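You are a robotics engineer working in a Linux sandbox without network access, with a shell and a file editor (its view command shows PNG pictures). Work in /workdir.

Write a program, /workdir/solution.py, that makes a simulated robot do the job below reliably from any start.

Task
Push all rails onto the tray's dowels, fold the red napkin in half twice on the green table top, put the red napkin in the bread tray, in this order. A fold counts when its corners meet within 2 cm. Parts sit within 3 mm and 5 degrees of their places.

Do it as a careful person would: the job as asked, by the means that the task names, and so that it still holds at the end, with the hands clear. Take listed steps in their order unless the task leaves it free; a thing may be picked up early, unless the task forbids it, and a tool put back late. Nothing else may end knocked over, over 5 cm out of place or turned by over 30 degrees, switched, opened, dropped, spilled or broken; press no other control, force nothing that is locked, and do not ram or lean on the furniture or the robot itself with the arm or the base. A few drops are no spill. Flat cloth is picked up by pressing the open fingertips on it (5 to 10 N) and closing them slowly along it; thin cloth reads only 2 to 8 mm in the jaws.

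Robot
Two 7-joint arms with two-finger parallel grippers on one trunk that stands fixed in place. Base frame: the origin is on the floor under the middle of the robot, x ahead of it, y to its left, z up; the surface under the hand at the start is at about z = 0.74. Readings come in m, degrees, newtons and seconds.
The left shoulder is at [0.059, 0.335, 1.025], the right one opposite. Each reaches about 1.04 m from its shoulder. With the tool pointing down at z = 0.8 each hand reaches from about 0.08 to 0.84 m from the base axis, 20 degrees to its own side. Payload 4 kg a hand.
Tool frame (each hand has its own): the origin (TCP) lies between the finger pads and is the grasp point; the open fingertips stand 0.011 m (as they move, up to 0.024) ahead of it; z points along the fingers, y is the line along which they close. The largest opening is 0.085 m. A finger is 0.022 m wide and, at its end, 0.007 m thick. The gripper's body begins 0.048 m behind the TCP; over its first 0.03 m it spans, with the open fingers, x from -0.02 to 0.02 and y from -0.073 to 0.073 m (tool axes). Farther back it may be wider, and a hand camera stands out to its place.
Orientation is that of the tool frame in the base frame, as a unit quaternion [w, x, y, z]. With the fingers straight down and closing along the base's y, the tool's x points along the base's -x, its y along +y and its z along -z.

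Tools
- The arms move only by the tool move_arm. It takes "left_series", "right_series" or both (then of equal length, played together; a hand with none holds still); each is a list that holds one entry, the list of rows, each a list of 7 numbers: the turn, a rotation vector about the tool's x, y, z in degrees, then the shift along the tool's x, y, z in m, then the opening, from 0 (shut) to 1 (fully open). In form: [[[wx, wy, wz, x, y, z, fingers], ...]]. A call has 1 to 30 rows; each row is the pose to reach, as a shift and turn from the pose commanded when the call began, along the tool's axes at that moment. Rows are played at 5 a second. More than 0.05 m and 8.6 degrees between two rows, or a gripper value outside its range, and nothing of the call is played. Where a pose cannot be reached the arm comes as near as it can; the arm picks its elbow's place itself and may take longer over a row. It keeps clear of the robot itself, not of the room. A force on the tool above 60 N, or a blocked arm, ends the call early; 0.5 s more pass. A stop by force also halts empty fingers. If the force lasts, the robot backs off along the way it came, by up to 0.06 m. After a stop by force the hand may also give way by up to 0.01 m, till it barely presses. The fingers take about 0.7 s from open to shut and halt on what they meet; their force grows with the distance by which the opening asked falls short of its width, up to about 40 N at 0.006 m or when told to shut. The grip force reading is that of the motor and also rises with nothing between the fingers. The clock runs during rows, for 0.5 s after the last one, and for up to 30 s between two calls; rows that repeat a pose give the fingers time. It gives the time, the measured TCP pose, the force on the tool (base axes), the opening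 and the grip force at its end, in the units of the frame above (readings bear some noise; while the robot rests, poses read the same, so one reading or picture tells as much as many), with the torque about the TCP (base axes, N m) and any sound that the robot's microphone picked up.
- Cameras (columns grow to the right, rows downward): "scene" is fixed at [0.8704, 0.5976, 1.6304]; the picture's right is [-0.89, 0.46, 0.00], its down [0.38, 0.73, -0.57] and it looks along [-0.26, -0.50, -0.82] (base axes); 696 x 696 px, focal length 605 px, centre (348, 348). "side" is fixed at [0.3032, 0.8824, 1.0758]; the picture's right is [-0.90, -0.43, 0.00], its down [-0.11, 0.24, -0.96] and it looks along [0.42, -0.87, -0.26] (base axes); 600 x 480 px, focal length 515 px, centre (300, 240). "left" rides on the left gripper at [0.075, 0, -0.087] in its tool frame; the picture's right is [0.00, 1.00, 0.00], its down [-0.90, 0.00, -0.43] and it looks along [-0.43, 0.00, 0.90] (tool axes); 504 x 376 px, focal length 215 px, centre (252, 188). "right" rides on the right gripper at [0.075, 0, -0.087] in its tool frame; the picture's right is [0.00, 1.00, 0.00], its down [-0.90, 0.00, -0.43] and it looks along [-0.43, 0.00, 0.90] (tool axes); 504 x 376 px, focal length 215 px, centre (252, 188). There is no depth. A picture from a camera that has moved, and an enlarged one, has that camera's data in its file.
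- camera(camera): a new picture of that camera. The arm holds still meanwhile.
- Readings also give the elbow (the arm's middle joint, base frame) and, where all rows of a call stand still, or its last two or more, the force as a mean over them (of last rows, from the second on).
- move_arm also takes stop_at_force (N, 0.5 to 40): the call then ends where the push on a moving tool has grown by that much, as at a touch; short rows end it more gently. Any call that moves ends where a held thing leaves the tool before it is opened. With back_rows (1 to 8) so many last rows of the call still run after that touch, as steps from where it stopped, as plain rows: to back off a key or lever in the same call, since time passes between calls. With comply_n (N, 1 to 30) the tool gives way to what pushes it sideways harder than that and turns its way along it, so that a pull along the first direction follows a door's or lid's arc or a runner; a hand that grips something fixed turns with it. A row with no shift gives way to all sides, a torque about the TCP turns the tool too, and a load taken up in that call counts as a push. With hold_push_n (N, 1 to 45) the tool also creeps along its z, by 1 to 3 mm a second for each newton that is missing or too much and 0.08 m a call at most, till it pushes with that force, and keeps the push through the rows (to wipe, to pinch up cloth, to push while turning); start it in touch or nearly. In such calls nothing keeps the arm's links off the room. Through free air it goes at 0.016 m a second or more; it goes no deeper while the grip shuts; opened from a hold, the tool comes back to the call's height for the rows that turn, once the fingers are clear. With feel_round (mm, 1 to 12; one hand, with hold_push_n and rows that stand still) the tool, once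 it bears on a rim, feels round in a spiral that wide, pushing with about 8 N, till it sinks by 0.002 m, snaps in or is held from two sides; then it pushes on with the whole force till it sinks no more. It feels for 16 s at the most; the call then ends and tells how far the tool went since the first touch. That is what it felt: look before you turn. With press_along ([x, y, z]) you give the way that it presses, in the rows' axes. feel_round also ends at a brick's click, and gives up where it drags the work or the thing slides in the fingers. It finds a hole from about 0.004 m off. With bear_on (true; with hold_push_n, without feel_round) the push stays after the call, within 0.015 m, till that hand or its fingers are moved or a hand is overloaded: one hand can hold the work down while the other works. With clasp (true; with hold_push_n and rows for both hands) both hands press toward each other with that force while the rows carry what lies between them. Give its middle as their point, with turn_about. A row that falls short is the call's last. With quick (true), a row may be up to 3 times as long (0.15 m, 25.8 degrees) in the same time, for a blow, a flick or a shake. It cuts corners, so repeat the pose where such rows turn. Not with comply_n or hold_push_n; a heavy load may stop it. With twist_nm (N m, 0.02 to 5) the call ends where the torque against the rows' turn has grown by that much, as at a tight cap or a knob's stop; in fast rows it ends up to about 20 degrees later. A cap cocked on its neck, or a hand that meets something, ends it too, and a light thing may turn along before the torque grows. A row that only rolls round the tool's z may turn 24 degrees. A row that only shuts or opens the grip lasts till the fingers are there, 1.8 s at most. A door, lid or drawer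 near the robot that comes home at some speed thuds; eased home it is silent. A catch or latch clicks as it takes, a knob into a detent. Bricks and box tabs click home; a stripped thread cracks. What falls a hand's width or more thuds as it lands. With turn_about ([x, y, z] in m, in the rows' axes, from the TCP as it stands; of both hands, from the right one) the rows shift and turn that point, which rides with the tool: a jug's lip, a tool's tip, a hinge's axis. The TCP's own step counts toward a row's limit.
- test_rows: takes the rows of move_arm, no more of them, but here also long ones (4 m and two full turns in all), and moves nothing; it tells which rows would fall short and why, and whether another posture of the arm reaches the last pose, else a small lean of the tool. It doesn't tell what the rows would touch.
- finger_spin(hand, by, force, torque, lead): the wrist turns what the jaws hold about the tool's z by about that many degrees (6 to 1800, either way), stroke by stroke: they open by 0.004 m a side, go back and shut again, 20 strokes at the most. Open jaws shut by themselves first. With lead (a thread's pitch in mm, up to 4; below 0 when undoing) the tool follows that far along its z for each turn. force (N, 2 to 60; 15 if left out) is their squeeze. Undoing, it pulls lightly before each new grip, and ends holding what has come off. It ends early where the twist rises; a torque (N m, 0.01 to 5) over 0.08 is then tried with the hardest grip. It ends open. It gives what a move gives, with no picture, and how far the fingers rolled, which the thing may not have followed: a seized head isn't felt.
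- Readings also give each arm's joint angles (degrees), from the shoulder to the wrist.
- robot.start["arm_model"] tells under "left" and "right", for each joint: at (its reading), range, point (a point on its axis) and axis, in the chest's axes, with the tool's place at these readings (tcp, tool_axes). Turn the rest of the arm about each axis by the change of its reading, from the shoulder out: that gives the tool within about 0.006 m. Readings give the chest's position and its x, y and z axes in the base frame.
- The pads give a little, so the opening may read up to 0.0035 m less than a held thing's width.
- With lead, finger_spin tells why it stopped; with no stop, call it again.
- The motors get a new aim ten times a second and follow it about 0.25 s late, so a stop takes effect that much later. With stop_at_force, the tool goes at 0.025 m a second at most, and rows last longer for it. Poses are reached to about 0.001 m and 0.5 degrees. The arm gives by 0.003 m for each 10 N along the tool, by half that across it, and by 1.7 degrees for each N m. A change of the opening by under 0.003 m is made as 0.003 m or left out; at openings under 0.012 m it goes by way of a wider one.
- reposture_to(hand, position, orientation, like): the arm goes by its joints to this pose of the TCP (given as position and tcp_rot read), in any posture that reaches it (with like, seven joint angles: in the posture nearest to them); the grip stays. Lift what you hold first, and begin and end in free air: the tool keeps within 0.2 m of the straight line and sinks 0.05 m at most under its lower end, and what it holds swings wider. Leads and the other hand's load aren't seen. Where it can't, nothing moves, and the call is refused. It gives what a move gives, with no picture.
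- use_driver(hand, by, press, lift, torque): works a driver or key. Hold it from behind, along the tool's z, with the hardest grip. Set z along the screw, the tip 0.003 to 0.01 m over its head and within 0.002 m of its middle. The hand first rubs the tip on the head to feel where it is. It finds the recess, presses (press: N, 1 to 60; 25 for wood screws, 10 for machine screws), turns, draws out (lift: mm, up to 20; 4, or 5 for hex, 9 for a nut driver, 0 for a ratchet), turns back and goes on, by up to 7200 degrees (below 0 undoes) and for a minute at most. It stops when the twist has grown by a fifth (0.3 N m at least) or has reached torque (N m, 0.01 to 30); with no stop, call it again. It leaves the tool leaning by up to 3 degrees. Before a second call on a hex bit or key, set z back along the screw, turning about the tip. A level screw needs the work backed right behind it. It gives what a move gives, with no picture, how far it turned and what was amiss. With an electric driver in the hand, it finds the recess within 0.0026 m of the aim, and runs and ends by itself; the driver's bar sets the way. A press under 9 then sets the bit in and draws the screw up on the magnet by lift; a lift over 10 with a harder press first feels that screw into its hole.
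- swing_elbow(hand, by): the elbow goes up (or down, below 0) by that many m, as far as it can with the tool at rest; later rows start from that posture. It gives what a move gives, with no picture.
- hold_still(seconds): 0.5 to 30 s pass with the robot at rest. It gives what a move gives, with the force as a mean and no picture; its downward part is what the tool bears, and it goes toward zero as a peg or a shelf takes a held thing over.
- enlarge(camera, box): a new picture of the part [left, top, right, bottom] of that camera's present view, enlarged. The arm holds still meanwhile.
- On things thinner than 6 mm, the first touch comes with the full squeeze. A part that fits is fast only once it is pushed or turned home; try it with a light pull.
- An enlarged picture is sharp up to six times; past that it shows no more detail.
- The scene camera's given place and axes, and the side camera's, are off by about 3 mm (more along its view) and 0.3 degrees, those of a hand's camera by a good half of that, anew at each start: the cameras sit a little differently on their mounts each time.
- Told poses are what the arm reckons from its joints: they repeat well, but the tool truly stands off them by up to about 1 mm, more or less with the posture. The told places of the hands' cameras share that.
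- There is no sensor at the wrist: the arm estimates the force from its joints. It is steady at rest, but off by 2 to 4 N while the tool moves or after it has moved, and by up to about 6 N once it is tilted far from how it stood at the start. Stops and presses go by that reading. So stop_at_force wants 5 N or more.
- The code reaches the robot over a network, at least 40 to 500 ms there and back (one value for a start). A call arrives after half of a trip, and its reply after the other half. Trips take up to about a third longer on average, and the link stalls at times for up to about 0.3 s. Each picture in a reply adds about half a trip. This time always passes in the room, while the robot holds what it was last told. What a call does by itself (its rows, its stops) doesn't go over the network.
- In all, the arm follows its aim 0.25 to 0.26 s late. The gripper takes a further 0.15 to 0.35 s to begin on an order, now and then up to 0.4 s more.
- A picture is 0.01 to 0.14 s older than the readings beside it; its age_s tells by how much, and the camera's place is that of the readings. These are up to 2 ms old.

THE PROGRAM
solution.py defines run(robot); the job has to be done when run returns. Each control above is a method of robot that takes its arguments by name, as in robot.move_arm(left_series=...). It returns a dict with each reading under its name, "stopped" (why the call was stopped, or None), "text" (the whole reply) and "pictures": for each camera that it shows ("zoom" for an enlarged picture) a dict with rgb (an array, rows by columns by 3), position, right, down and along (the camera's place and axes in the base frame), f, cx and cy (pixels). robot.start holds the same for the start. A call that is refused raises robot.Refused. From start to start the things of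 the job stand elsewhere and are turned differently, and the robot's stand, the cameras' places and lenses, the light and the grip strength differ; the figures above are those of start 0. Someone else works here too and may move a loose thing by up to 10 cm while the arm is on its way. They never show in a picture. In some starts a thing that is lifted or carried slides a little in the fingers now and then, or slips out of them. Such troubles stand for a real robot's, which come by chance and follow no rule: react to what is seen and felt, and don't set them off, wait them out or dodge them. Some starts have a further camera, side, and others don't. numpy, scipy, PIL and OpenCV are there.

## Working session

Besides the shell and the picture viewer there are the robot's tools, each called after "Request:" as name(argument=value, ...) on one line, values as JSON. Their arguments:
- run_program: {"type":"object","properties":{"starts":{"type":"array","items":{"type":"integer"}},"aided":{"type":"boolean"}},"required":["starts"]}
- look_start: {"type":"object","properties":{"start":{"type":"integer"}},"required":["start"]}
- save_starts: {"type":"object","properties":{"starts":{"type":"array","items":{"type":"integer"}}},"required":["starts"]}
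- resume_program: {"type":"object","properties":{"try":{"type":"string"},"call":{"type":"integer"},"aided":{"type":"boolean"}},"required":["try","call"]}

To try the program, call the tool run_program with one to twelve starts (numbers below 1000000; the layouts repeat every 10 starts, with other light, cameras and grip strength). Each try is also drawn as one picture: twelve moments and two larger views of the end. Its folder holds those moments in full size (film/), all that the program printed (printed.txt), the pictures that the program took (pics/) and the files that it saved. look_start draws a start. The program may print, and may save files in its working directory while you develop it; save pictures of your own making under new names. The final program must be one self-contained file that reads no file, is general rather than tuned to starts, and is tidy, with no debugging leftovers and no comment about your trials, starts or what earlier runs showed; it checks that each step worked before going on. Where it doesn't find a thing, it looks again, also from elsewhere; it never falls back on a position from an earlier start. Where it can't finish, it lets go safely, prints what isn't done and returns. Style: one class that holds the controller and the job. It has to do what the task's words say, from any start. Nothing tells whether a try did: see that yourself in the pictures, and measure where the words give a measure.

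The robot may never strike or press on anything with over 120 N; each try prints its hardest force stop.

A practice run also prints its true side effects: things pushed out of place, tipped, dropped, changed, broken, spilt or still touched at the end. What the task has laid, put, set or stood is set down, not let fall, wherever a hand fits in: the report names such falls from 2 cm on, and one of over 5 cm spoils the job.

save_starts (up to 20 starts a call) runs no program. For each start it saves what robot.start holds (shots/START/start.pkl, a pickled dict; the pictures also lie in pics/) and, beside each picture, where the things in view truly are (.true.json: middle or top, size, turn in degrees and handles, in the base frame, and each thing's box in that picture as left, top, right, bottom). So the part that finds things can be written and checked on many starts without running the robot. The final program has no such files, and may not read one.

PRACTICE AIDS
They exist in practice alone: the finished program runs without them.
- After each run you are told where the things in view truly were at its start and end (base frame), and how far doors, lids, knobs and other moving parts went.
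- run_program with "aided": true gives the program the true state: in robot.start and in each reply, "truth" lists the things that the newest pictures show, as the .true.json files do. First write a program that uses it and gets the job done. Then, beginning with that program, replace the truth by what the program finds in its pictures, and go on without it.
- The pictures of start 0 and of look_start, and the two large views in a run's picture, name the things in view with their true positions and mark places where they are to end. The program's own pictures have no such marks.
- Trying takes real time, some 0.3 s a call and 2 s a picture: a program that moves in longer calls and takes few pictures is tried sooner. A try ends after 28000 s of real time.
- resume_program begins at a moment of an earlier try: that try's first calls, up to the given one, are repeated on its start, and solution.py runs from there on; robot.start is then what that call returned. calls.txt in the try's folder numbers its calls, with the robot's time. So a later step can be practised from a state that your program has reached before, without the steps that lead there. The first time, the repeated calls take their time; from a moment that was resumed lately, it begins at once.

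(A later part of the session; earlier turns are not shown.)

```bash
cd /workdir; wc -l src/*.py; cat src/a_head.py; cat src/z_run.py
```

```text
  208 src/a_head.py
  143 src/b_motion.py
  241 src/c_vision.py
  550 src/d_rails.py
  506 src/e_cloth.py
   53 src/probe_base.py
   36 src/z_run.py
 1737 total
"""Build the bread tray, fold the napkin twice and lay it in the tray."""
from collections import namedtuple
from contextlib import suppress
from itertools import combinations, permutations

import cv2
import numpy as np
from scipy.ndimage import uniform_filter1d
from scipy.spatial.transform import Rotation

Pose = namedtuple("Pose", "p R")
Way = namedtuple("Way", "p R opening", defaults=(None, None, None))
Rail = namedtuple("Rail", "kind pose standing")
Box = namedtuple("Box", "size inside outside middle", defaults=(np.zeros(3),))
Corner = namedtuple("Corner", "p inward fit pattern", defaults=(0.0, 0.0))

HANDS = ("left", "right")
SIDE = {"left": 1.0, "right": -1.0}
UP = np.array([0.0, 0.0, 1.0])
SLIPPED = "left the tool"

# The robot (m).
SHOULDER = {hand: np.array([0.059, 0.335 * SIDE[hand], 1.025]) for hand in HANDS}
WRIST = 0.31            # from the TCP back to the wrist
REACH = 0.712           # from the shoulder to the wrist, the elbow still bent
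JAW = 0.085
TIP = 0.0245            # from the TCP to the shut fingertips
EASY_POSTURE = [0, 25, 0, 90, 0, 60, 0]     # joint angles (degrees) with the elbow well up

# The parts (m). The tray's x runs along it, toward the end with the divider.
RAIL_SIZE = {"short": np.array([0.234, 0.016, 0.03]), "long": np.array([0.328, 0.016, 0.03])}
RAIL_HOLE = {"short": 0.085, "long": 0.12}
TRAY_SIZE = np.array([0.33, 0.27, 0.01])
TRAY_TOP = 0.012
DOWEL = 0.024
SLOTS = {
    "far": ("short", 0.156, 0.0),
    "divider": ("short", 0.085, 0.0),
    "near": ("short", -0.156, 0.0),
    "right": ("long", 0.0, -0.126),
    "left": ("long", 0.0, 0.126),
}
TRAY_INSIDE = -0.035    # the middle of the napkin's compartment, along the tray
RAIL_LEAN = 30.0        # degrees; the hand's camera then looks about straight down

# The napkin (m). A hem's frame lies in the middle of an edge, its x pointing into the cloth.
NAPKIN = 0.325
SHAPES = {              # after so many folds: the least and the most along a hem, and across it
    0: ((0.3, 0.35), (0.175, 0.345)),
    1: ((0.14, 0.178), (0.172, 0.345)),
    2: ((0.14, 0.185), (0.135, 0.18)),
}
SHEAR = np.array([-0.002, -0.005, 0.0])     # from the outline of a doubled hem to its corners' middle
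STRIPE = 0.013          # from an edge to the first stripe, give or take 0.003
STRIPE_PITCH = 0.0295
OVERHANG = (0.016, 0.018, 0.02)     # after so many folds: how far a hem can stand out unsupported
DRAPE = (               # x and y of the far hand, and the napkin's turn, out over the edge and back
    (0.23, 0.08, 20), (0.16, 0.1, 40), (0.11, 0.11, 60), (0.015, 0.11, 60), (0.015, 0.11, 60),
    (0.21, 0.11, 60), (0.24, 0.09, 40), (0.25, 0.06, 20), (0.25, 0.02, 0),
)
TWIST_LAG = 3.5         # degrees by which a long strip lags behind the fingertips that turn it
EMPTY = 0.0005          # jaws that read less hold no cloth

# The map of the table: rows along x, columns along y.
MAP_ORIGIN = np.array([0.3, -1.0])
MAP_SHAPE = (440, 1000)
CELL = 0.002


class Setback(Exception):
    """A step did not work; it may be tried again."""


def unit(v):
    return np.asarray(v, float) / max(np.linalg.norm(v), 1e-9)


def wrap(angle, period=360.0):
    return (angle + period / 2) % period - period / 2


def level(heading):
    """The level unit vector with this heading."""
    return np.array([np.cos(np.radians(heading)), np.sin(np.radians(heading)), 0.0])


def heading_of(v):
    return float(np.degrees(np.arctan2(v[1], v[0])))


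def turn(axis, degrees):
    return Rotation.from_rotvec(np.asarray(axis, float) * degrees, degrees=True).as_matrix()


def rotvec(R):
    return Rotation.from_matrix(R).as_rotvec(degrees=True)


def tool(heading, lean=0.0, toward=None):
    """A tool that points down, its camera on the side of `heading`, its tip leaning `toward`."""
    toward = heading if toward is None else toward
    return turn(level(toward - 90), lean) @ turn(UP, heading) @ np.diag([1.0, -1.0, -1.0])


def swing_and_heading(R):
    """A tool's orientation as its tilt from straight down (rotation vector) and its heading."""
    axis = np.cross(-UP, R[:, 2])
    swing = unit(axis) * np.degrees(np.arctan2(np.linalg.norm(axis), -R[2, 2]))
    return swing, heading_of(turn(swing, -1) @ R[:, 0])


def compose(a, b):
    return Pose(a.p + a.R @ b.p, a.R @ b.R)


def inverse(a):
    return Pose(-a.R.T @ a.p, a.R.T)


def shifted(frame, x, y=0.0):
    return Pose(frame.p + frame.R @ [x, y, 0], frame.R)


def hem_between(left, right):
    """The frame of the hem between two corners."""
    return Pose((left + right) / 2, turn(UP, heading_of(left - right) - 90))


def project(view, points):
    """Pixel places (the first pixel's middle is at 0, 0) of points in the base frame."""
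    d = np.asarray(points, float) - view["position"]
    depth = np.maximum(d @ view["along"], 1e-3)
    return np.stack([view["cx"] - 0.5 + view["f"] * (d @ view["right"]) / depth,
                     view["cy"] - 0.5 + view["f"] * (d @ view["down"]) / depth], -1)


def sample(image, uv):
    """An image's values at a 2-D array of pixel places; zero outside it."""
    uv = np.clip(uv, -1e4, 1e4).astype(np.float32)
    return cv2.remap(np.asarray(image, np.float32), uv[..., 0], uv[..., 1], cv2.INTER_LINEAR)


def disc(radius):
    return cv2.getStructuringElement(cv2.MORPH_ELLIPSE, (2 * int(radius) + 1,) * 2)


def morph(mask, operation, radius):
    return cv2.morphologyEx(mask.astype(np.uint8), operation, disc(radius)) > 0


def largest(mask):
    """The largest connected part of a mask."""
    count, labels, stats, _ = cv2.connectedComponentsWithStats(mask.astype(np.uint8))
    return labels == 1 + np.argmax(stats[1:, cv2.CC_STAT_AREA]) if count > 1 else mask > 0


def cells(points):
    """Map places (column, row) of points in the base frame."""
    return ((np.asarray(points)[..., :2] - MAP_ORIGIN) / CELL)[..., ::-1]


def box_points(pose, length, width):
    """The four corners of a level rectangle."""
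    signs = np.array([[1, 1, 0], [1, -1, 0], [-1, -1, 0], [-1, 1, 0]])
    return pose.p + (signs * [length / 2, width / 2, 0]) @ pose.R.T


def footprint(pose, length, width):
    mask = np.zeros(MAP_SHAPE, np.uint8)
    cv2.fillConvexPoly(mask, np.round(cells(box_points(pose, length, width))).astype(np.int32), 1)
    return mask > 0


def silhouette(view, pose, size):
    """The pixels that a box covers."""
    corners = np.vstack([box_points(pose, *size[:2]) + side * size[2] / 2 * pose.R[:, 2]
                         for side in (-1, 1)])
    hull = cv2.convexHull(np.round(np.clip(project(view, corners), -1e4, 1e4)).astype(np.int32))
    return cv2.fillConvexPoly(np.zeros(view["rgb"].shape[:2], np.uint8), hull, 1) > 0


class Job:
    """The controller and the job."""

    def __init__(self, robot):
        self.robot = robot
        self.now = robot.start
        self.aim = {hand: self.pose(hand) for hand in HANDS}
        self.opening = {hand: min(1.0, self.gap(hand) / JAW) for hand in HANDS}
        self.table_z = 0.74
        self.table = np.zeros(MAP_SHAPE, bool)
        self.table_colour = {}
        self.mount = {}
        self.calibrated = set()
        self.tray = None
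        self.tray_home = None
        self.seated = []
        self.carried = None
        self.bench = None
        self.napkin = None
        self.cover = None
        self.draped = False
        self.folds = None
        self.crease = 0.0       # the heading from the last crease into the cloth
        self.hold = {}
        rows, columns = np.indices(MAP_SHAPE)
        self.grid = np.stack([MAP_ORIGIN[0] + rows * CELL, MAP_ORIGIN[1] + columns * CELL,
                              np.zeros(MAP_SHAPE)], -1)

    # ------------------------------------------------------------------ the job

    def confirm_rails(self):
        self.check_slots(self.view_tray())
        if len(self.seated) < len(SLOTS):
            raise Setback("a rail is no longer seen on its dowels")

    def clear_hands(self):
        """Set down what is held, and raise the open hands."""
        def raise_hands():
            self.play({hand: [self.rise(hand, 0.2), Way(opening=1.0)] for hand in HANDS})

        for step in (self.let_go if self.bench is None else self.let_go_of_napkin, raise_hands):
            try:
                step()
            except Setback as setback:
                print("While letting go:", setback)

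    def run(self):
        steps = [("pushing the rails onto the dowels", self.build_tray),
                 ("folding the napkin and putting it in the tray", self.fold_and_place_napkin),
                 ("the last check of the rails", self.confirm_rails)]
        try:
            while steps:
                steps[0][1]()
                del steps[0]
            print("The rails are on their dowels, and the folded napkin lies in the tray.")
        except Setback as setback:
            print("Stopped, since %s. Not done: %s." % (setback, "; ".join(name for name, _ in steps)))
        finally:
            self.clear_hands()


def run(robot):
    Job(robot).run()
```

```bash
cd /workdir; sed -n 1,420p src/e_cloth.py
```

```text
    # ------------------------------------------------------------------ seeing the napkin

    @staticmethod
    def cloth_at(view, points):
        """At a 2-D array of points: 1 where a view shows cloth, -1 where none, 0 where it is blind."""
        return sample(np.where(view["gripper"], 0, 2 * view["napkin"] - 1), project(view, points))

    def view_napkin(self):
        """A picture from straight above the napkin's near edge; notes the cells that it covers."""
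        for aside in (0.0, 0.0, -0.2, 0.0, 0.2, 0.0, 0.0):
            if self.napkin is None:
                views = self.survey(aside)
            else:
                hand, other = HANDS if self.napkin[1] > 0.12 else HANDS[::-1]
                above = np.r_[min(self.napkin[0], 0.7) - 0.012, self.napkin[1], self.table_z + 0.275]
                self.travel({hand: [self.rise(hand, 0.13), Way(above, tool(0, 25), 1.0)],
                             other: self.lookout(other)}, settle=1)
                views = [self.look(hand)]
            cloth = morph(self.mapped(views, "napkin", 0.003) > 0, cv2.MORPH_OPEN, 2)
            self.cover = largest(cloth & morph(self.table, cv2.MORPH_DILATE, 25))
            points, expected = self.grid[self.cover], self.napkin
            self.napkin = np.r_[points[:, 0].min(), points[:, 1].mean()] if len(points) > 1000 else None
            if (expected is not None and self.napkin is not None
                    and (np.abs(self.napkin - expected) < [0.025, 0.06]).all()):
                return views[0]
        raise Setback("the napkin is not in view")

    def measure_bench(self):
        """The frame in which the napkin is worked: on the table's near edge, clear of the tray."""
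        above = Way(np.array([0.49, 0.0, self.table_z + 0.25]), tool(0, 25), 1.0)
        self.travel({"left": self.lookout("left"), "right": [self.rise("right", 0.13), above]}, settle=1)
        view = self.look("right")
        x, y = np.meshgrid(np.arange(0.4, 0.65, 0.0005), np.arange(-0.1, 0.35, 0.005))
        green = sample(view["green"], project(view, np.stack([x, y, np.full_like(x, self.table_z)], -1)))
        step = np.diff(cv2.blur(cv2.blur(green, (21, 1)), (21, 1)), axis=1)
        clear = step.max(1) > 0.04
        x, y = x[0, np.argmax(step, axis=1)][clear], y[clear, 0]
        if len(x) < 15:
            raise Setback("the table's edge cannot be made out")
        line = cv2.fitLine(np.float32(np.c_[x, y] * 1000), cv2.DIST_HUBER, 0, 0.01, 0.01).ravel()
        slope, y = line[0] / line[1], max(0.0, box_points(self.tray, *TRAY_SIZE[:2])[:, 1].max() + 0.21)
        self.bench = Pose(np.array([line[2] / 1000 + slope * (y - line[3] / 1000), y, self.table_z]),
                          turn(UP, -np.degrees(np.arctan(slope))))

    def fit_corner(self, view, point, inward, search):
        """The square corner near a point; `inward` is the heading of its bisector.

        Tells how well the outline fits, and how well the stripes of one of the napkin's own corners.
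        """
        point = np.r_[point[:2], self.table_z + 0.002]
        for step, swing in ((search / 6, 4.0), (0.001, 1.5)):
            along, off = np.meshgrid(np.linspace(0.004, 0.036, 9), np.array([-3, -1.2, 1.2, 3]) * step)
            marks = np.stack([np.r_[along, off], np.r_[off, along], np.zeros((8, 9))], -1).reshape(-1, 3)
            places = point + step * np.c_[np.indices((13, 13)).reshape(2, -1).T - 6, np.zeros(169)]
            headings = inward + swing * np.arange(-4, 5)
            cloth = self.cloth_at(view, np.vstack([places[:, None] + marks @ turn(UP, heading - 45).T
                                                   for heading in headings]))
            scores = (cloth * np.sign(marks[:, :2].min(1))).mean(1)
            best = int(np.argmax(scores))
            point, inward = places[best % 169], headings[best // 169]
        inside = np.stack([*np.meshgrid(*[np.arange(0.002, 0.052, 0.001)] * 2), np.zeros((50, 50))], -1)
        stripes = np.exp(-(wrap(inside[..., :2] - STRIPE, STRIPE_PITCH) / 0.003) ** 2).max(-1)
        redness = sample(view["redness"], project(view, point + inside @ turn(UP, inward - 45).T))
        pattern = cv2.matchTemplate(-redness, np.float32(stripes[4:-4, 4:-4]), cv2.TM_CCOEFF_NORMED)
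        return Corner(point, inward, scores[best], pattern.max())

    def trace_outline(self):
        """Points round the napkin, the share of cloth about each, and the heading to that cloth."""
        rings, _ = cv2.findContours(np.uint8(self.cover), cv2.RETR_EXTERNAL, cv2.CHAIN_APPROX_NONE)
        ring = max(rings, key=len)[:, 0]
        kernel, offsets = disc(10) / disc(10).sum(), np.indices((21, 21)) - 10
        share, x, y = (cv2.filter2D(np.float32(self.cover), -1, kernel * weight)[ring[:, 1], ring[:, 0]]
                       for weight in (1, *offsets))
        points = self.grid[ring[:, 1], ring[:, 0]] + self.table_z * UP
        return points, share, np.degrees(np.arctan2(y, x))

    def outline_tips(self, bluntest):
        """The places where the napkin's outline stands out, the sharpest first."""
        points, share, inward = self.trace_outline()
        tips = []
        for i in np.argsort(share):
            if share[i] < bluntest and all(np.linalg.norm(points[i] - tip.p) > 0.025 for tip in tips):
                tips.append(Corner(points[i], inward[i]))
        return tips

    def own_corners(self, view):
        """The napkin's own corners that lie flat and free, the clearest first."""
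        corners = (self.fit_corner(view, tip.p, tip.inward, 0.012) for tip in self.outline_tips(0.42))
        return sorted((corner for corner in corners if corner.fit > 0.8 and corner.pattern > 0.52),
                      key=lambda corner: -corner.pattern)

    def hem_likeness(self, view, points, inward):
        """Along the outline, how clearly the stripe that borders a hem runs beside it."""
        depths = np.arange(0.003, 0.031, 0.001)
        lines = points[:, None] + 0.002 * UP + depths[:, None] * np.array([*map(level, inward)])[:, None]
        redness = sample(view["redness"], project(view, lines))
        redness = uniform_filter1d(redness, 17, axis=0, mode="wrap")
        stripe = redness[:, np.abs(depths - STRIPE + 0.001) < 0.005].min(1)
        flanks = np.minimum(redness[:, :4].max(1), redness[:, depths > STRIPE + 0.009].min(1))
        return np.clip((flanks - stripe - 0.05) / 0.2, 0, 1)

    def hem_ends(self, view, corner):
        """Along both hems from a corner: the length that is seen, and the tip in which it ends."""
        points, share, inward = self.trace_outline()
        likeness = self.hem_likeness(view, points, inward) - np.clip(5 * (share - 0.6), 0, 1)
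        start = np.argmin(np.linalg.norm(points - corner.p, axis=1))
        for sense in (1, -1):
            walk = (start + sense * np.arange(0, len(points) // 2, 3)) % len(points)
            steps = np.r_[0, np.linalg.norm(np.diff(points[walk], axis=0), axis=1)]
            notches = np.maximum.accumulate(np.maximum(share[walk] - 0.6, 0))
            merit = np.cumsum(steps * (likeness[walk] - 0.12)) - 0.15 * share[walk] - 0.3 * notches
            if self.half_open():
                merit -= np.abs((points[walk] - corner.p) @ turn(UP, corner.inward - 45))[:, :2].min(1)
            spans = np.linalg.norm(points[walk] - corner.p, axis=1)
            fitting = (np.cumsum(steps) < NAPKIN) & (spans > 0.14)
            if fitting.any():
                i = walk[fitting][np.argmax(merit[fitting])]
                yield merit[fitting].max(), corner, Corner(points[i], inward[i])

    def half_open(self):
        return self.cover.sum() * CELL ** 2 > 0.42 * NAPKIN ** 2

    def lies_open(self, view):
        """Whether the napkin lies spread out, with both corners of its near hem flat and free."""
        ends = self.next_hem(0)
        corners = [] if ends is None else self.own_corners(view)
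        return bool(corners) and all(min(np.linalg.norm(corner.p - end) for corner in corners) < 0.02
                                     for end in ends)

    def next_hem(self, folds):
        """The left and right end of the hem to grip next; None unless the shape fits so many folds.

        Of the napkin folded twice that is its last crease, which holds all layers together.
        """
        points = self.grid[self.cover][:, :2]
        box = np.c_[cv2.boxPoints(cv2.minAreaRect(np.float32(points))), np.full(4, self.table_z)]
        facing, hems = level(self.crease if folds == 2 else 20), []
        for ends in permutations(box, 2):
            hem = hem_between(*ends)
            size = np.linalg.norm(ends[0] - ends[1]), 2 * hem.R[:, 0] @ (box.mean(0) - hem.p)
            if (all(least < side < most for side, (least, most) in zip(size, SHAPES[folds]))
                    and len(points) * CELL ** 2 > 0.85 * np.prod(size) and (folds or hem.R[0, 0] > 0.7)):
                hems.append(ends)
        return max(hems, key=lambda ends: hem_between(*ends).R[:, 0] @ facing, default=None)

    def check_cloth(self, hand, point):
        """Make sure, by a hand's camera, that the cloth about a point still lies as it was seen."""
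        near = np.linalg.norm(self.grid[..., :2] - point[:2], axis=-1) < 0.055
        seen = self.cloth_at(self.look(hand), self.grid[near][None] + (self.table_z + 0.004) * UP)[0]
        parts = morph(self.cover, cv2.MORPH_ERODE, 2), ~morph(self.cover, cv2.MORPH_DILATE, 4)
        inside, outside = (seen[part[near]].sum() / max(np.abs(seen[part[near]]).sum(), 1)
                           for part in parts)
        if inside < 0.45 or outside > -0.8:
            raise Setback("the napkin is no longer where it was seen")

    # ------------------------------------------------------------------ handling the napkin

    @staticmethod
    def hem_ways(frame, hold, places):
        """Ways for hands that hold a hem, through places: its x and z in a frame, lean, opening."""
        def way(grip, x, z, lean, opening=None):
            R = frame.R @ turn([0, -1, 0], lean) @ grip.R
            return Way(frame.p + frame.R @ (grip.p + [x, 0, z]) - TIP * R[:, 2], R, opening)

        return {hand: [way(grip, *place) for place in places] for hand, grip in hold.items()}

    def carry(self, frame, places, **options):
        """Move the held hem through places, and make sure that it is still held."""
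        self.travel(self.hem_ways(frame, self.hold, places), **options)
        if min(map(self.gap, self.hold)) < EMPTY:
            raise Setback("the napkin has " + SLIPPED)

    def release(self, frame, places, **options):
        paths, self.hold = self.hem_ways(frame, self.hold, places), {}
        self.play(paths, **options)
        self.napkin = frame.p[:2] + [places[0][0], 0]

    def touch(self, hand, depth):
        """Lower fingertips that are within `depth` of the cloth until they bear on it."""
        if not self.shift(hand, -(depth + 0.01) * UP, step=0.005, stop_at_force=6):
            raise Setback("the fingers felt nothing under them")

    def pinch_pose(self, hand, corner):
        """The pose that pinches a corner across its bisector, leaning as little as reach allows."""
        heading = 135 * SIDE[hand] + wrap(corner.inward + 45 * SIDE[hand])
        if heading * SIDE[hand] > 150:
            heading -= 180 * SIDE[hand]
        spot = corner.p + 0.022 * level(corner.inward)
        for lean in (0, 15, -15, 30, -30, 40, -40) if spot[0] > self.bench.p[0] + 0.015 else ():
            R = tool(heading, lean)
            p = spot - TIP * R[:, 2]
            if self.spare_reach(hand, p + 0.075 * UP, R) > 0:
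                return Pose(p, R)
        return None

    def pinch(self, plan):
        """Press the open fingertips on each hand's corner, then close them slowly along the cloth."""
        poses = {hand: self.pinch_pose(hand, corner) for hand, corner in plan.items()}
        self.travel({hand: [self.rise(hand, 0.11), Way(poses[hand].p + 0.075 * UP, poses[hand].R, 0.55)]
                     if hand in plan else self.lookout(hand) for hand in HANDS}, settle=1)
        for hand, corner in plan.items():
            self.check_cloth(hand, corner.p)
            clear = 0.05 if self.inside_tray(corner.p, 0.04) else 0.018
            self.move(hand, poses[hand].p + clear * UP)
            self.touch(hand, clear)
        for hand, (_, R) in poses.items():
            self.move(hand, opening=0.0, rows=10, hold_push_n=8, press_along=[*map(float, -R[2])])
            if self.gap(hand) < EMPTY:
                raise Setback("the pinch caught no cloth")
            heading = 135 if R[:, 0] @ level(plan[hand].inward) < 0 else -45
            self.hold[hand] = Pose(np.zeros(3), tool(heading * SIDE[hand], 10, -90 * SIDE[hand]))

    def hang(self):
        """Hang the napkin from its pinched corners, and draw it taut between them."""
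        half = min(0.1, np.linalg.norm(np.ptp([self.aim[hand].p for hand in self.hold], axis=0)) / 2)
        for hand, grip in self.hold.items():
            grip.p[:] = 0.02, half * SIDE[hand], 0
        self.play({hand: [Way(self.aim[hand].p + 0.12 * UP)] for hand in self.hold}, step=0.04)
        self.carry(self.bench, [(0.04, 0.34, 0)], step=0.04, settle=1)
        if len(self.hold) == 2:
            before = self.aim["left"].p - self.aim["right"].p
            self.play({hand: [Way(self.aim[hand].p + (0.152 - half) * SIDE[hand] * self.bench.R[:, 1])]
                       for hand in HANDS}, step=0.005, stop_at_force=6)
            self.aim = {hand: self.pose(hand) for hand in HANDS}
            gained = (self.aim["left"].p - self.aim["right"].p - before) @ self.bench.R[:, 1]
            for hand, grip in self.hold.items():
                grip.p[1] += SIDE[hand] * (gained - 0.014) / 2

    def draw_in(self):
        """Hang the held hem before the table and draw the cloth in over the edge, which lays it flat."""
        self.carry(self.bench, [(0.0, 0.38, 0), (-0.11, 0.38, 0)], step=0.035, settle=2)
        self.carry(self.bench, [(-0.11, 0.2, 10), (0.047, 0.19, 15), (0.147, 0.17, 20),
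                                (0.28, 0.11, 30)], step=0.035)

    def lay_out(self):
        """Lay the hanging napkin out at full length and let go of it."""
        x, lean = (0.32, 30) if len(self.hold) == 2 else (0.37, 40)
        self.draw_in()
        self.carry(self.bench, [(x, 0.02, lean)], step=0.03)
        self.release(self.bench, [(x, 0.02, lean, 0.5), (x - 0.02, 0.1, lean)], rows=3)
        self.napkin = self.bench.p[:2] + [0.1, 0]

    def pinch_plans(self, view):
        """Corners for the hands to hang the napkin from, those most likely to open it first."""
        def apart(pair):
            return np.abs(pair[0].p - pair[1].p)

        corners, tips = self.own_corners(view), self.outline_tips(0.52)
        hems = [hem for corner in corners for hem in self.hem_ends(view, corner)]
        pairs = [*sorted(combinations(corners, 2), key=lambda pair: max(pair[0].p[0], pair[1].p[0])),
                 *(hem[1:] for hem in sorted(hems, key=lambda hem: -hem[0])),
                 *sorted(combinations(tips[:6], 2), key=lambda pair: apart(pair) @ [1, -2, 0])]
        plans = [dict(zip(HANDS, sorted(pair, key=lambda corner: -corner.p[1]))) for pair in pairs
                 if apart(pair)[1] > max(0.125, 0.8 * apart(pair)[0])
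                 and np.linalg.norm(apart(pair)) < NAPKIN + 0.012]
        plans += [{HANDS[int(corner.p[1] < 0)]: corner} for corner in corners + tips]
        return [plan for plan in plans if all(self.pinch_pose(*item) for item in plan.items())]

    def spread(self, view, attempt):
        """Pinch the napkin up, hang it and lay it out."""
        plans = self.pinch_plans(view)
        if not plans:
            raise Setback("the napkin lies out of reach")
        self.pinch(plans[attempt // 2 % len(plans)])
        self.hang()
        self.lay_out()
        self.draped = False

    def press(self, places, R, opening):
        """Set each hand's fingertips down on its place on the napkin."""
        self.travel({hand: [self.rise(hand, 0.1), Way(places[hand] + 0.08 * UP, R, opening),
                            Way(places[hand] + 0.045 * UP)]
                     if hand in places else self.lookout(hand) for hand in HANDS})
        for hand in places:
            self.touch(hand, 0.03)

    def slide(self, paths):
        """Slide the pressing fingertips level through ways, and lift them off."""
        for hand, ways in paths.items():
            z = self.aim[hand].p[2] - 0.002
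            ways[:] = [Way(np.r_[p[:2], z], R) for p, R, _ in (Way(self.aim[hand].p), *ways)]
        self.play(paths, step=0.015, settle=1)
        self.play({hand: [Way(self.aim[hand].p + 0.07 * UP)] for hand in paths})

    def drag(self, hem, x):
        """Press on the napkin and slide it until its hem lies along the table's edge, x inside it."""
        goal = shifted(self.bench, x)
        angle = wrap(heading_of(goal.R[:, 0]) - heading_of(hem.R[:, 0]))
        if self.folds == 0:
            places, opening = {hand: shifted(hem, 0.06, 0.12 * SIDE[hand]).p for hand in HANDS}, 0.5
        else:
            ahead = 0.06 if x < 0 else NAPKIN / 2 / self.folds
            places, opening = {HANDS[int(hem.p[1] < 0.03)]: shifted(hem, ahead).p}, 1.0
        if self.folds == 1:
            angle += np.clip(angle, -TWIST_LAG, TWIST_LAG)
        R = tool(-angle / 2, 10)
        self.press(places, R, opening)
        parts = np.linspace(0, angle, int(abs(angle) / 8) + 2)[int(self.folds == 0):]
        motion = compose(goal, inverse(hem))
        self.slide({hand: [Way(compose(motion, self.aim[hand]).p, turn(UP, part) @ R) for part in parts]
                    for hand in places})
        self.napkin, self.crease = goal.p[:2], 0.0

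    def drape(self, view):
        """Slide a side that is folded in over the table's edge, where it falls open, and back.

        False unless the napkin lies half open, in reach, and with just one free corner at the front.
        """
        corners = [corner for corner in self.own_corners(view) if 15 < abs(wrap(corner.inward)) < 75]
        if len(corners) != 1 or not self.half_open():
            return False
        corner, = corners
        side, R = -1 if wrap(corner.inward) < 0 else 1, tool(0, 25)
        frame = Pose(np.r_[corner.p[:2], self.table_z], turn(UP, corner.inward - 45 * side))
        near, far, apart = HANDS[side > 0], HANDS[side < 0], np.array([0.15, 0.13 * side, 0])
        spots = {near: shifted(frame, 0.04, 0.04 * side).p, far: shifted(frame, 0.19, 0.17 * side).p}
        places = {hand: spot - TIP * R[:, 2] * [1, 1, 0] for hand, spot in spots.items()}
        if (sample(self.cover, cells([list(spots.values())])).min() < 1
                or self.spare_reach(far, places[far] + 0.08 * UP, R) < 0):
            return False
        self.draped = True
        self.press(places, R, 0.0)
        paths = {near: [], far: []}
        for x, y, angle in DRAPE:
            p = shifted(self.bench, x, 0.03 + y * side).p
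            paths[far].append(Way(p))
            paths[near].append(Way(p - self.bench.R @ turn(UP, angle * side) @ apart))
        self.slide(paths)
        self.napkin = self.bench.p[:2] + [0.06, 0.03]
        return True

    def scoop(self, hem, width, grips, splay):
        """Grip an overhanging hem by its faces: one finger lifts it, the other closes on it from above.

        `grips` gives each hand's place along the hem.
        """
        def jaws(x, z, opening):
            """The place that puts the lower fingertip at x and z."""
            across, back = opening * JAW / 2, 0.013 * opening ** 2
            return x + (across + back) * np.sqrt(0.5), z + (across - back) * np.sqrt(0.5), 45, opening

        middle = compose(inverse(self.bench), hem).p[1]
        hold = {hand: Pose(np.array([0, middle + y, 0]), tool(90 * SIDE[hand], -splay))
                for hand, y in grips.items()}
        paths = self.hem_ways(self.bench, hold, [jaws(-0.035, 0.06, 0.9)])
        self.travel({hand: [self.rise(hand, 0.11), *paths[hand]] if hand in hold else self.lookout(hand)
                     for hand in HANDS}, settle=1)
        for hand in hold:
            self.check_cloth(hand, hem.p + SIDE[hand] * width / 2 * hem.R[:, 1])
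        self.travel(self.hem_ways(self.bench, hold, [jaws(-0.03, -0.03, 0.9)]))
        under = [jaws(x, z, 0.9) for x, z in ((-0.001, -0.03), (-0.001, -0.002), (0.003, 0.003))]
        self.play(self.hem_ways(self.bench, hold, under), step=0.012, settle=1)
        self.play(self.hem_ways(self.bench, hold, [jaws(0.003, 0.003, opening)
                                                   for opening in np.linspace(0.75, 0, 6)]), settle=1)
        if min(map(self.gap, hold)) < 2 * EMPTY:
            raise Setback("the jaws did not close on the hem")
        frame = compose(inverse(hem), self.bench)
        self.hold = {hand: compose(frame, Pose(grip.p + [0.003, 0, 0], grip.R))
                     for hand, grip in hold.items()}
        self.carry(hem, [(0.0, 0.04, 45)], step=0.02)

    def lower_hem(self, guess, width, search):
        """The frame of the hem that lies on the table below the held one, by both hands' cameras."""
        corners = [self.fit_corner(self.look(hand), shifted(guess, 0, SIDE[hand] * width / 2).p,
                                   heading_of(guess.R[:, 0]) - 45 * SIDE[hand], search)
                   for hand in HANDS]
        if (min(corner.fit for corner in corners) < 0.5
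                or abs(np.linalg.norm(corners[0].p - corners[1].p) - width) > 0.02):
            raise Setback("the lower edge does not lie flat")
        return hem_between(*(np.r_[corner.p[:2], self.table_z] for corner in corners))

    def fold(self, hem, width):
        """Hang the napkin from a hem, lay its lower half down and bring the hem onto the lower edge.

        The way back follows the line on which the upper layer hangs slack and drags nothing.
        """
        splay = 17 if self.folds else -150 * self.bench.p[1]
        self.scoop(hem, width, {hand: SIDE[hand] * (width / 2 - 0.024) for hand in HANDS}, splay)
        self.carry(self.bench, [(0.017, 0.2, 25)], step=0.04)
        self.draw_in()
        lower = shifted(self.bench, 0.06)
        self.carry(lower, [(0.135, 0.15, 10)], step=0.025, settle=1)
        lower = self.lower_hem(lower, width, 0.042)
        self.carry(lower, [(0.115, 0.145, 25), (0.065, 0.095, 35)], step=0.025, settle=1)
        lower = self.lower_hem(lower, width, 0.021)
        lower = Pose(lower.p + lower.R @ SHEAR * self.folds, lower.R)
        low = 0.019 if self.folds else 0.016
        self.carry(lower, [(0.05, 0.078, 45), (0.016, 0.042, 45), (0.004, low, 45)],
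                   step=0.015, settle=1)
        self.release(lower, [*[(0.004, low, 45, 0.17)] * 3, (-0.036, low + 0.012, 45),
                             (-0.041, 0.1, 45)], step=0.015)
        self.view_napkin()
        ends = self.next_hem(self.folds + 1)
        if ends is None or np.ptp(self.grid[self.cover] @ lower.R[:, 0]) > NAPKIN / 2 + 0.011:
            raise Setback("the fold's corners do not meet")
        self.folds, self.crease = self.folds + 1, 180.0

    def compartment(self):
        """The frame on the floor of the napkin's compartment, its x away from the robot."""
        return Pose(self.tray.p + self.tray.R @ [TRAY_INSIDE, 0, TRAY_SIZE[2] / 2],
                    turn(UP, wrap(heading_of(self.tray.R[:, 0]), 180)))

    def inside_tray(self, points, margin):
        frame = self.compartment()
        return (np.abs((points - frame.p) @ frame.R)[..., :2] < np.add([0.111, 0.116], margin)).all(-1)

    def lies_in_tray(self, view):
        """Whether a view from above shows the napkin in its compartment, and still folded."""
        if not self.on_tray(np.r_[self.napkin, self.table_z]):
            return False
        self.track_tray([view], 0.02)
        points = self.grid[largest(self.mapped([view], "napkin", TRAY_TOP + 0.004) > 0)]
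        sides = cv2.minAreaRect(np.float32(points[:, :2]))[1]
        return self.inside_tray(points, 0.02).mean() > 0.95 and 0.125 < min(sides) and max(sides) < 0.19

    def put_in_tray(self, hem, width):
        """Draw the folded napkin by its crease: round to the tray, over its side and into it.

        Its loose end trails all the way; hung from one hand, its layers would part and pleat.
```

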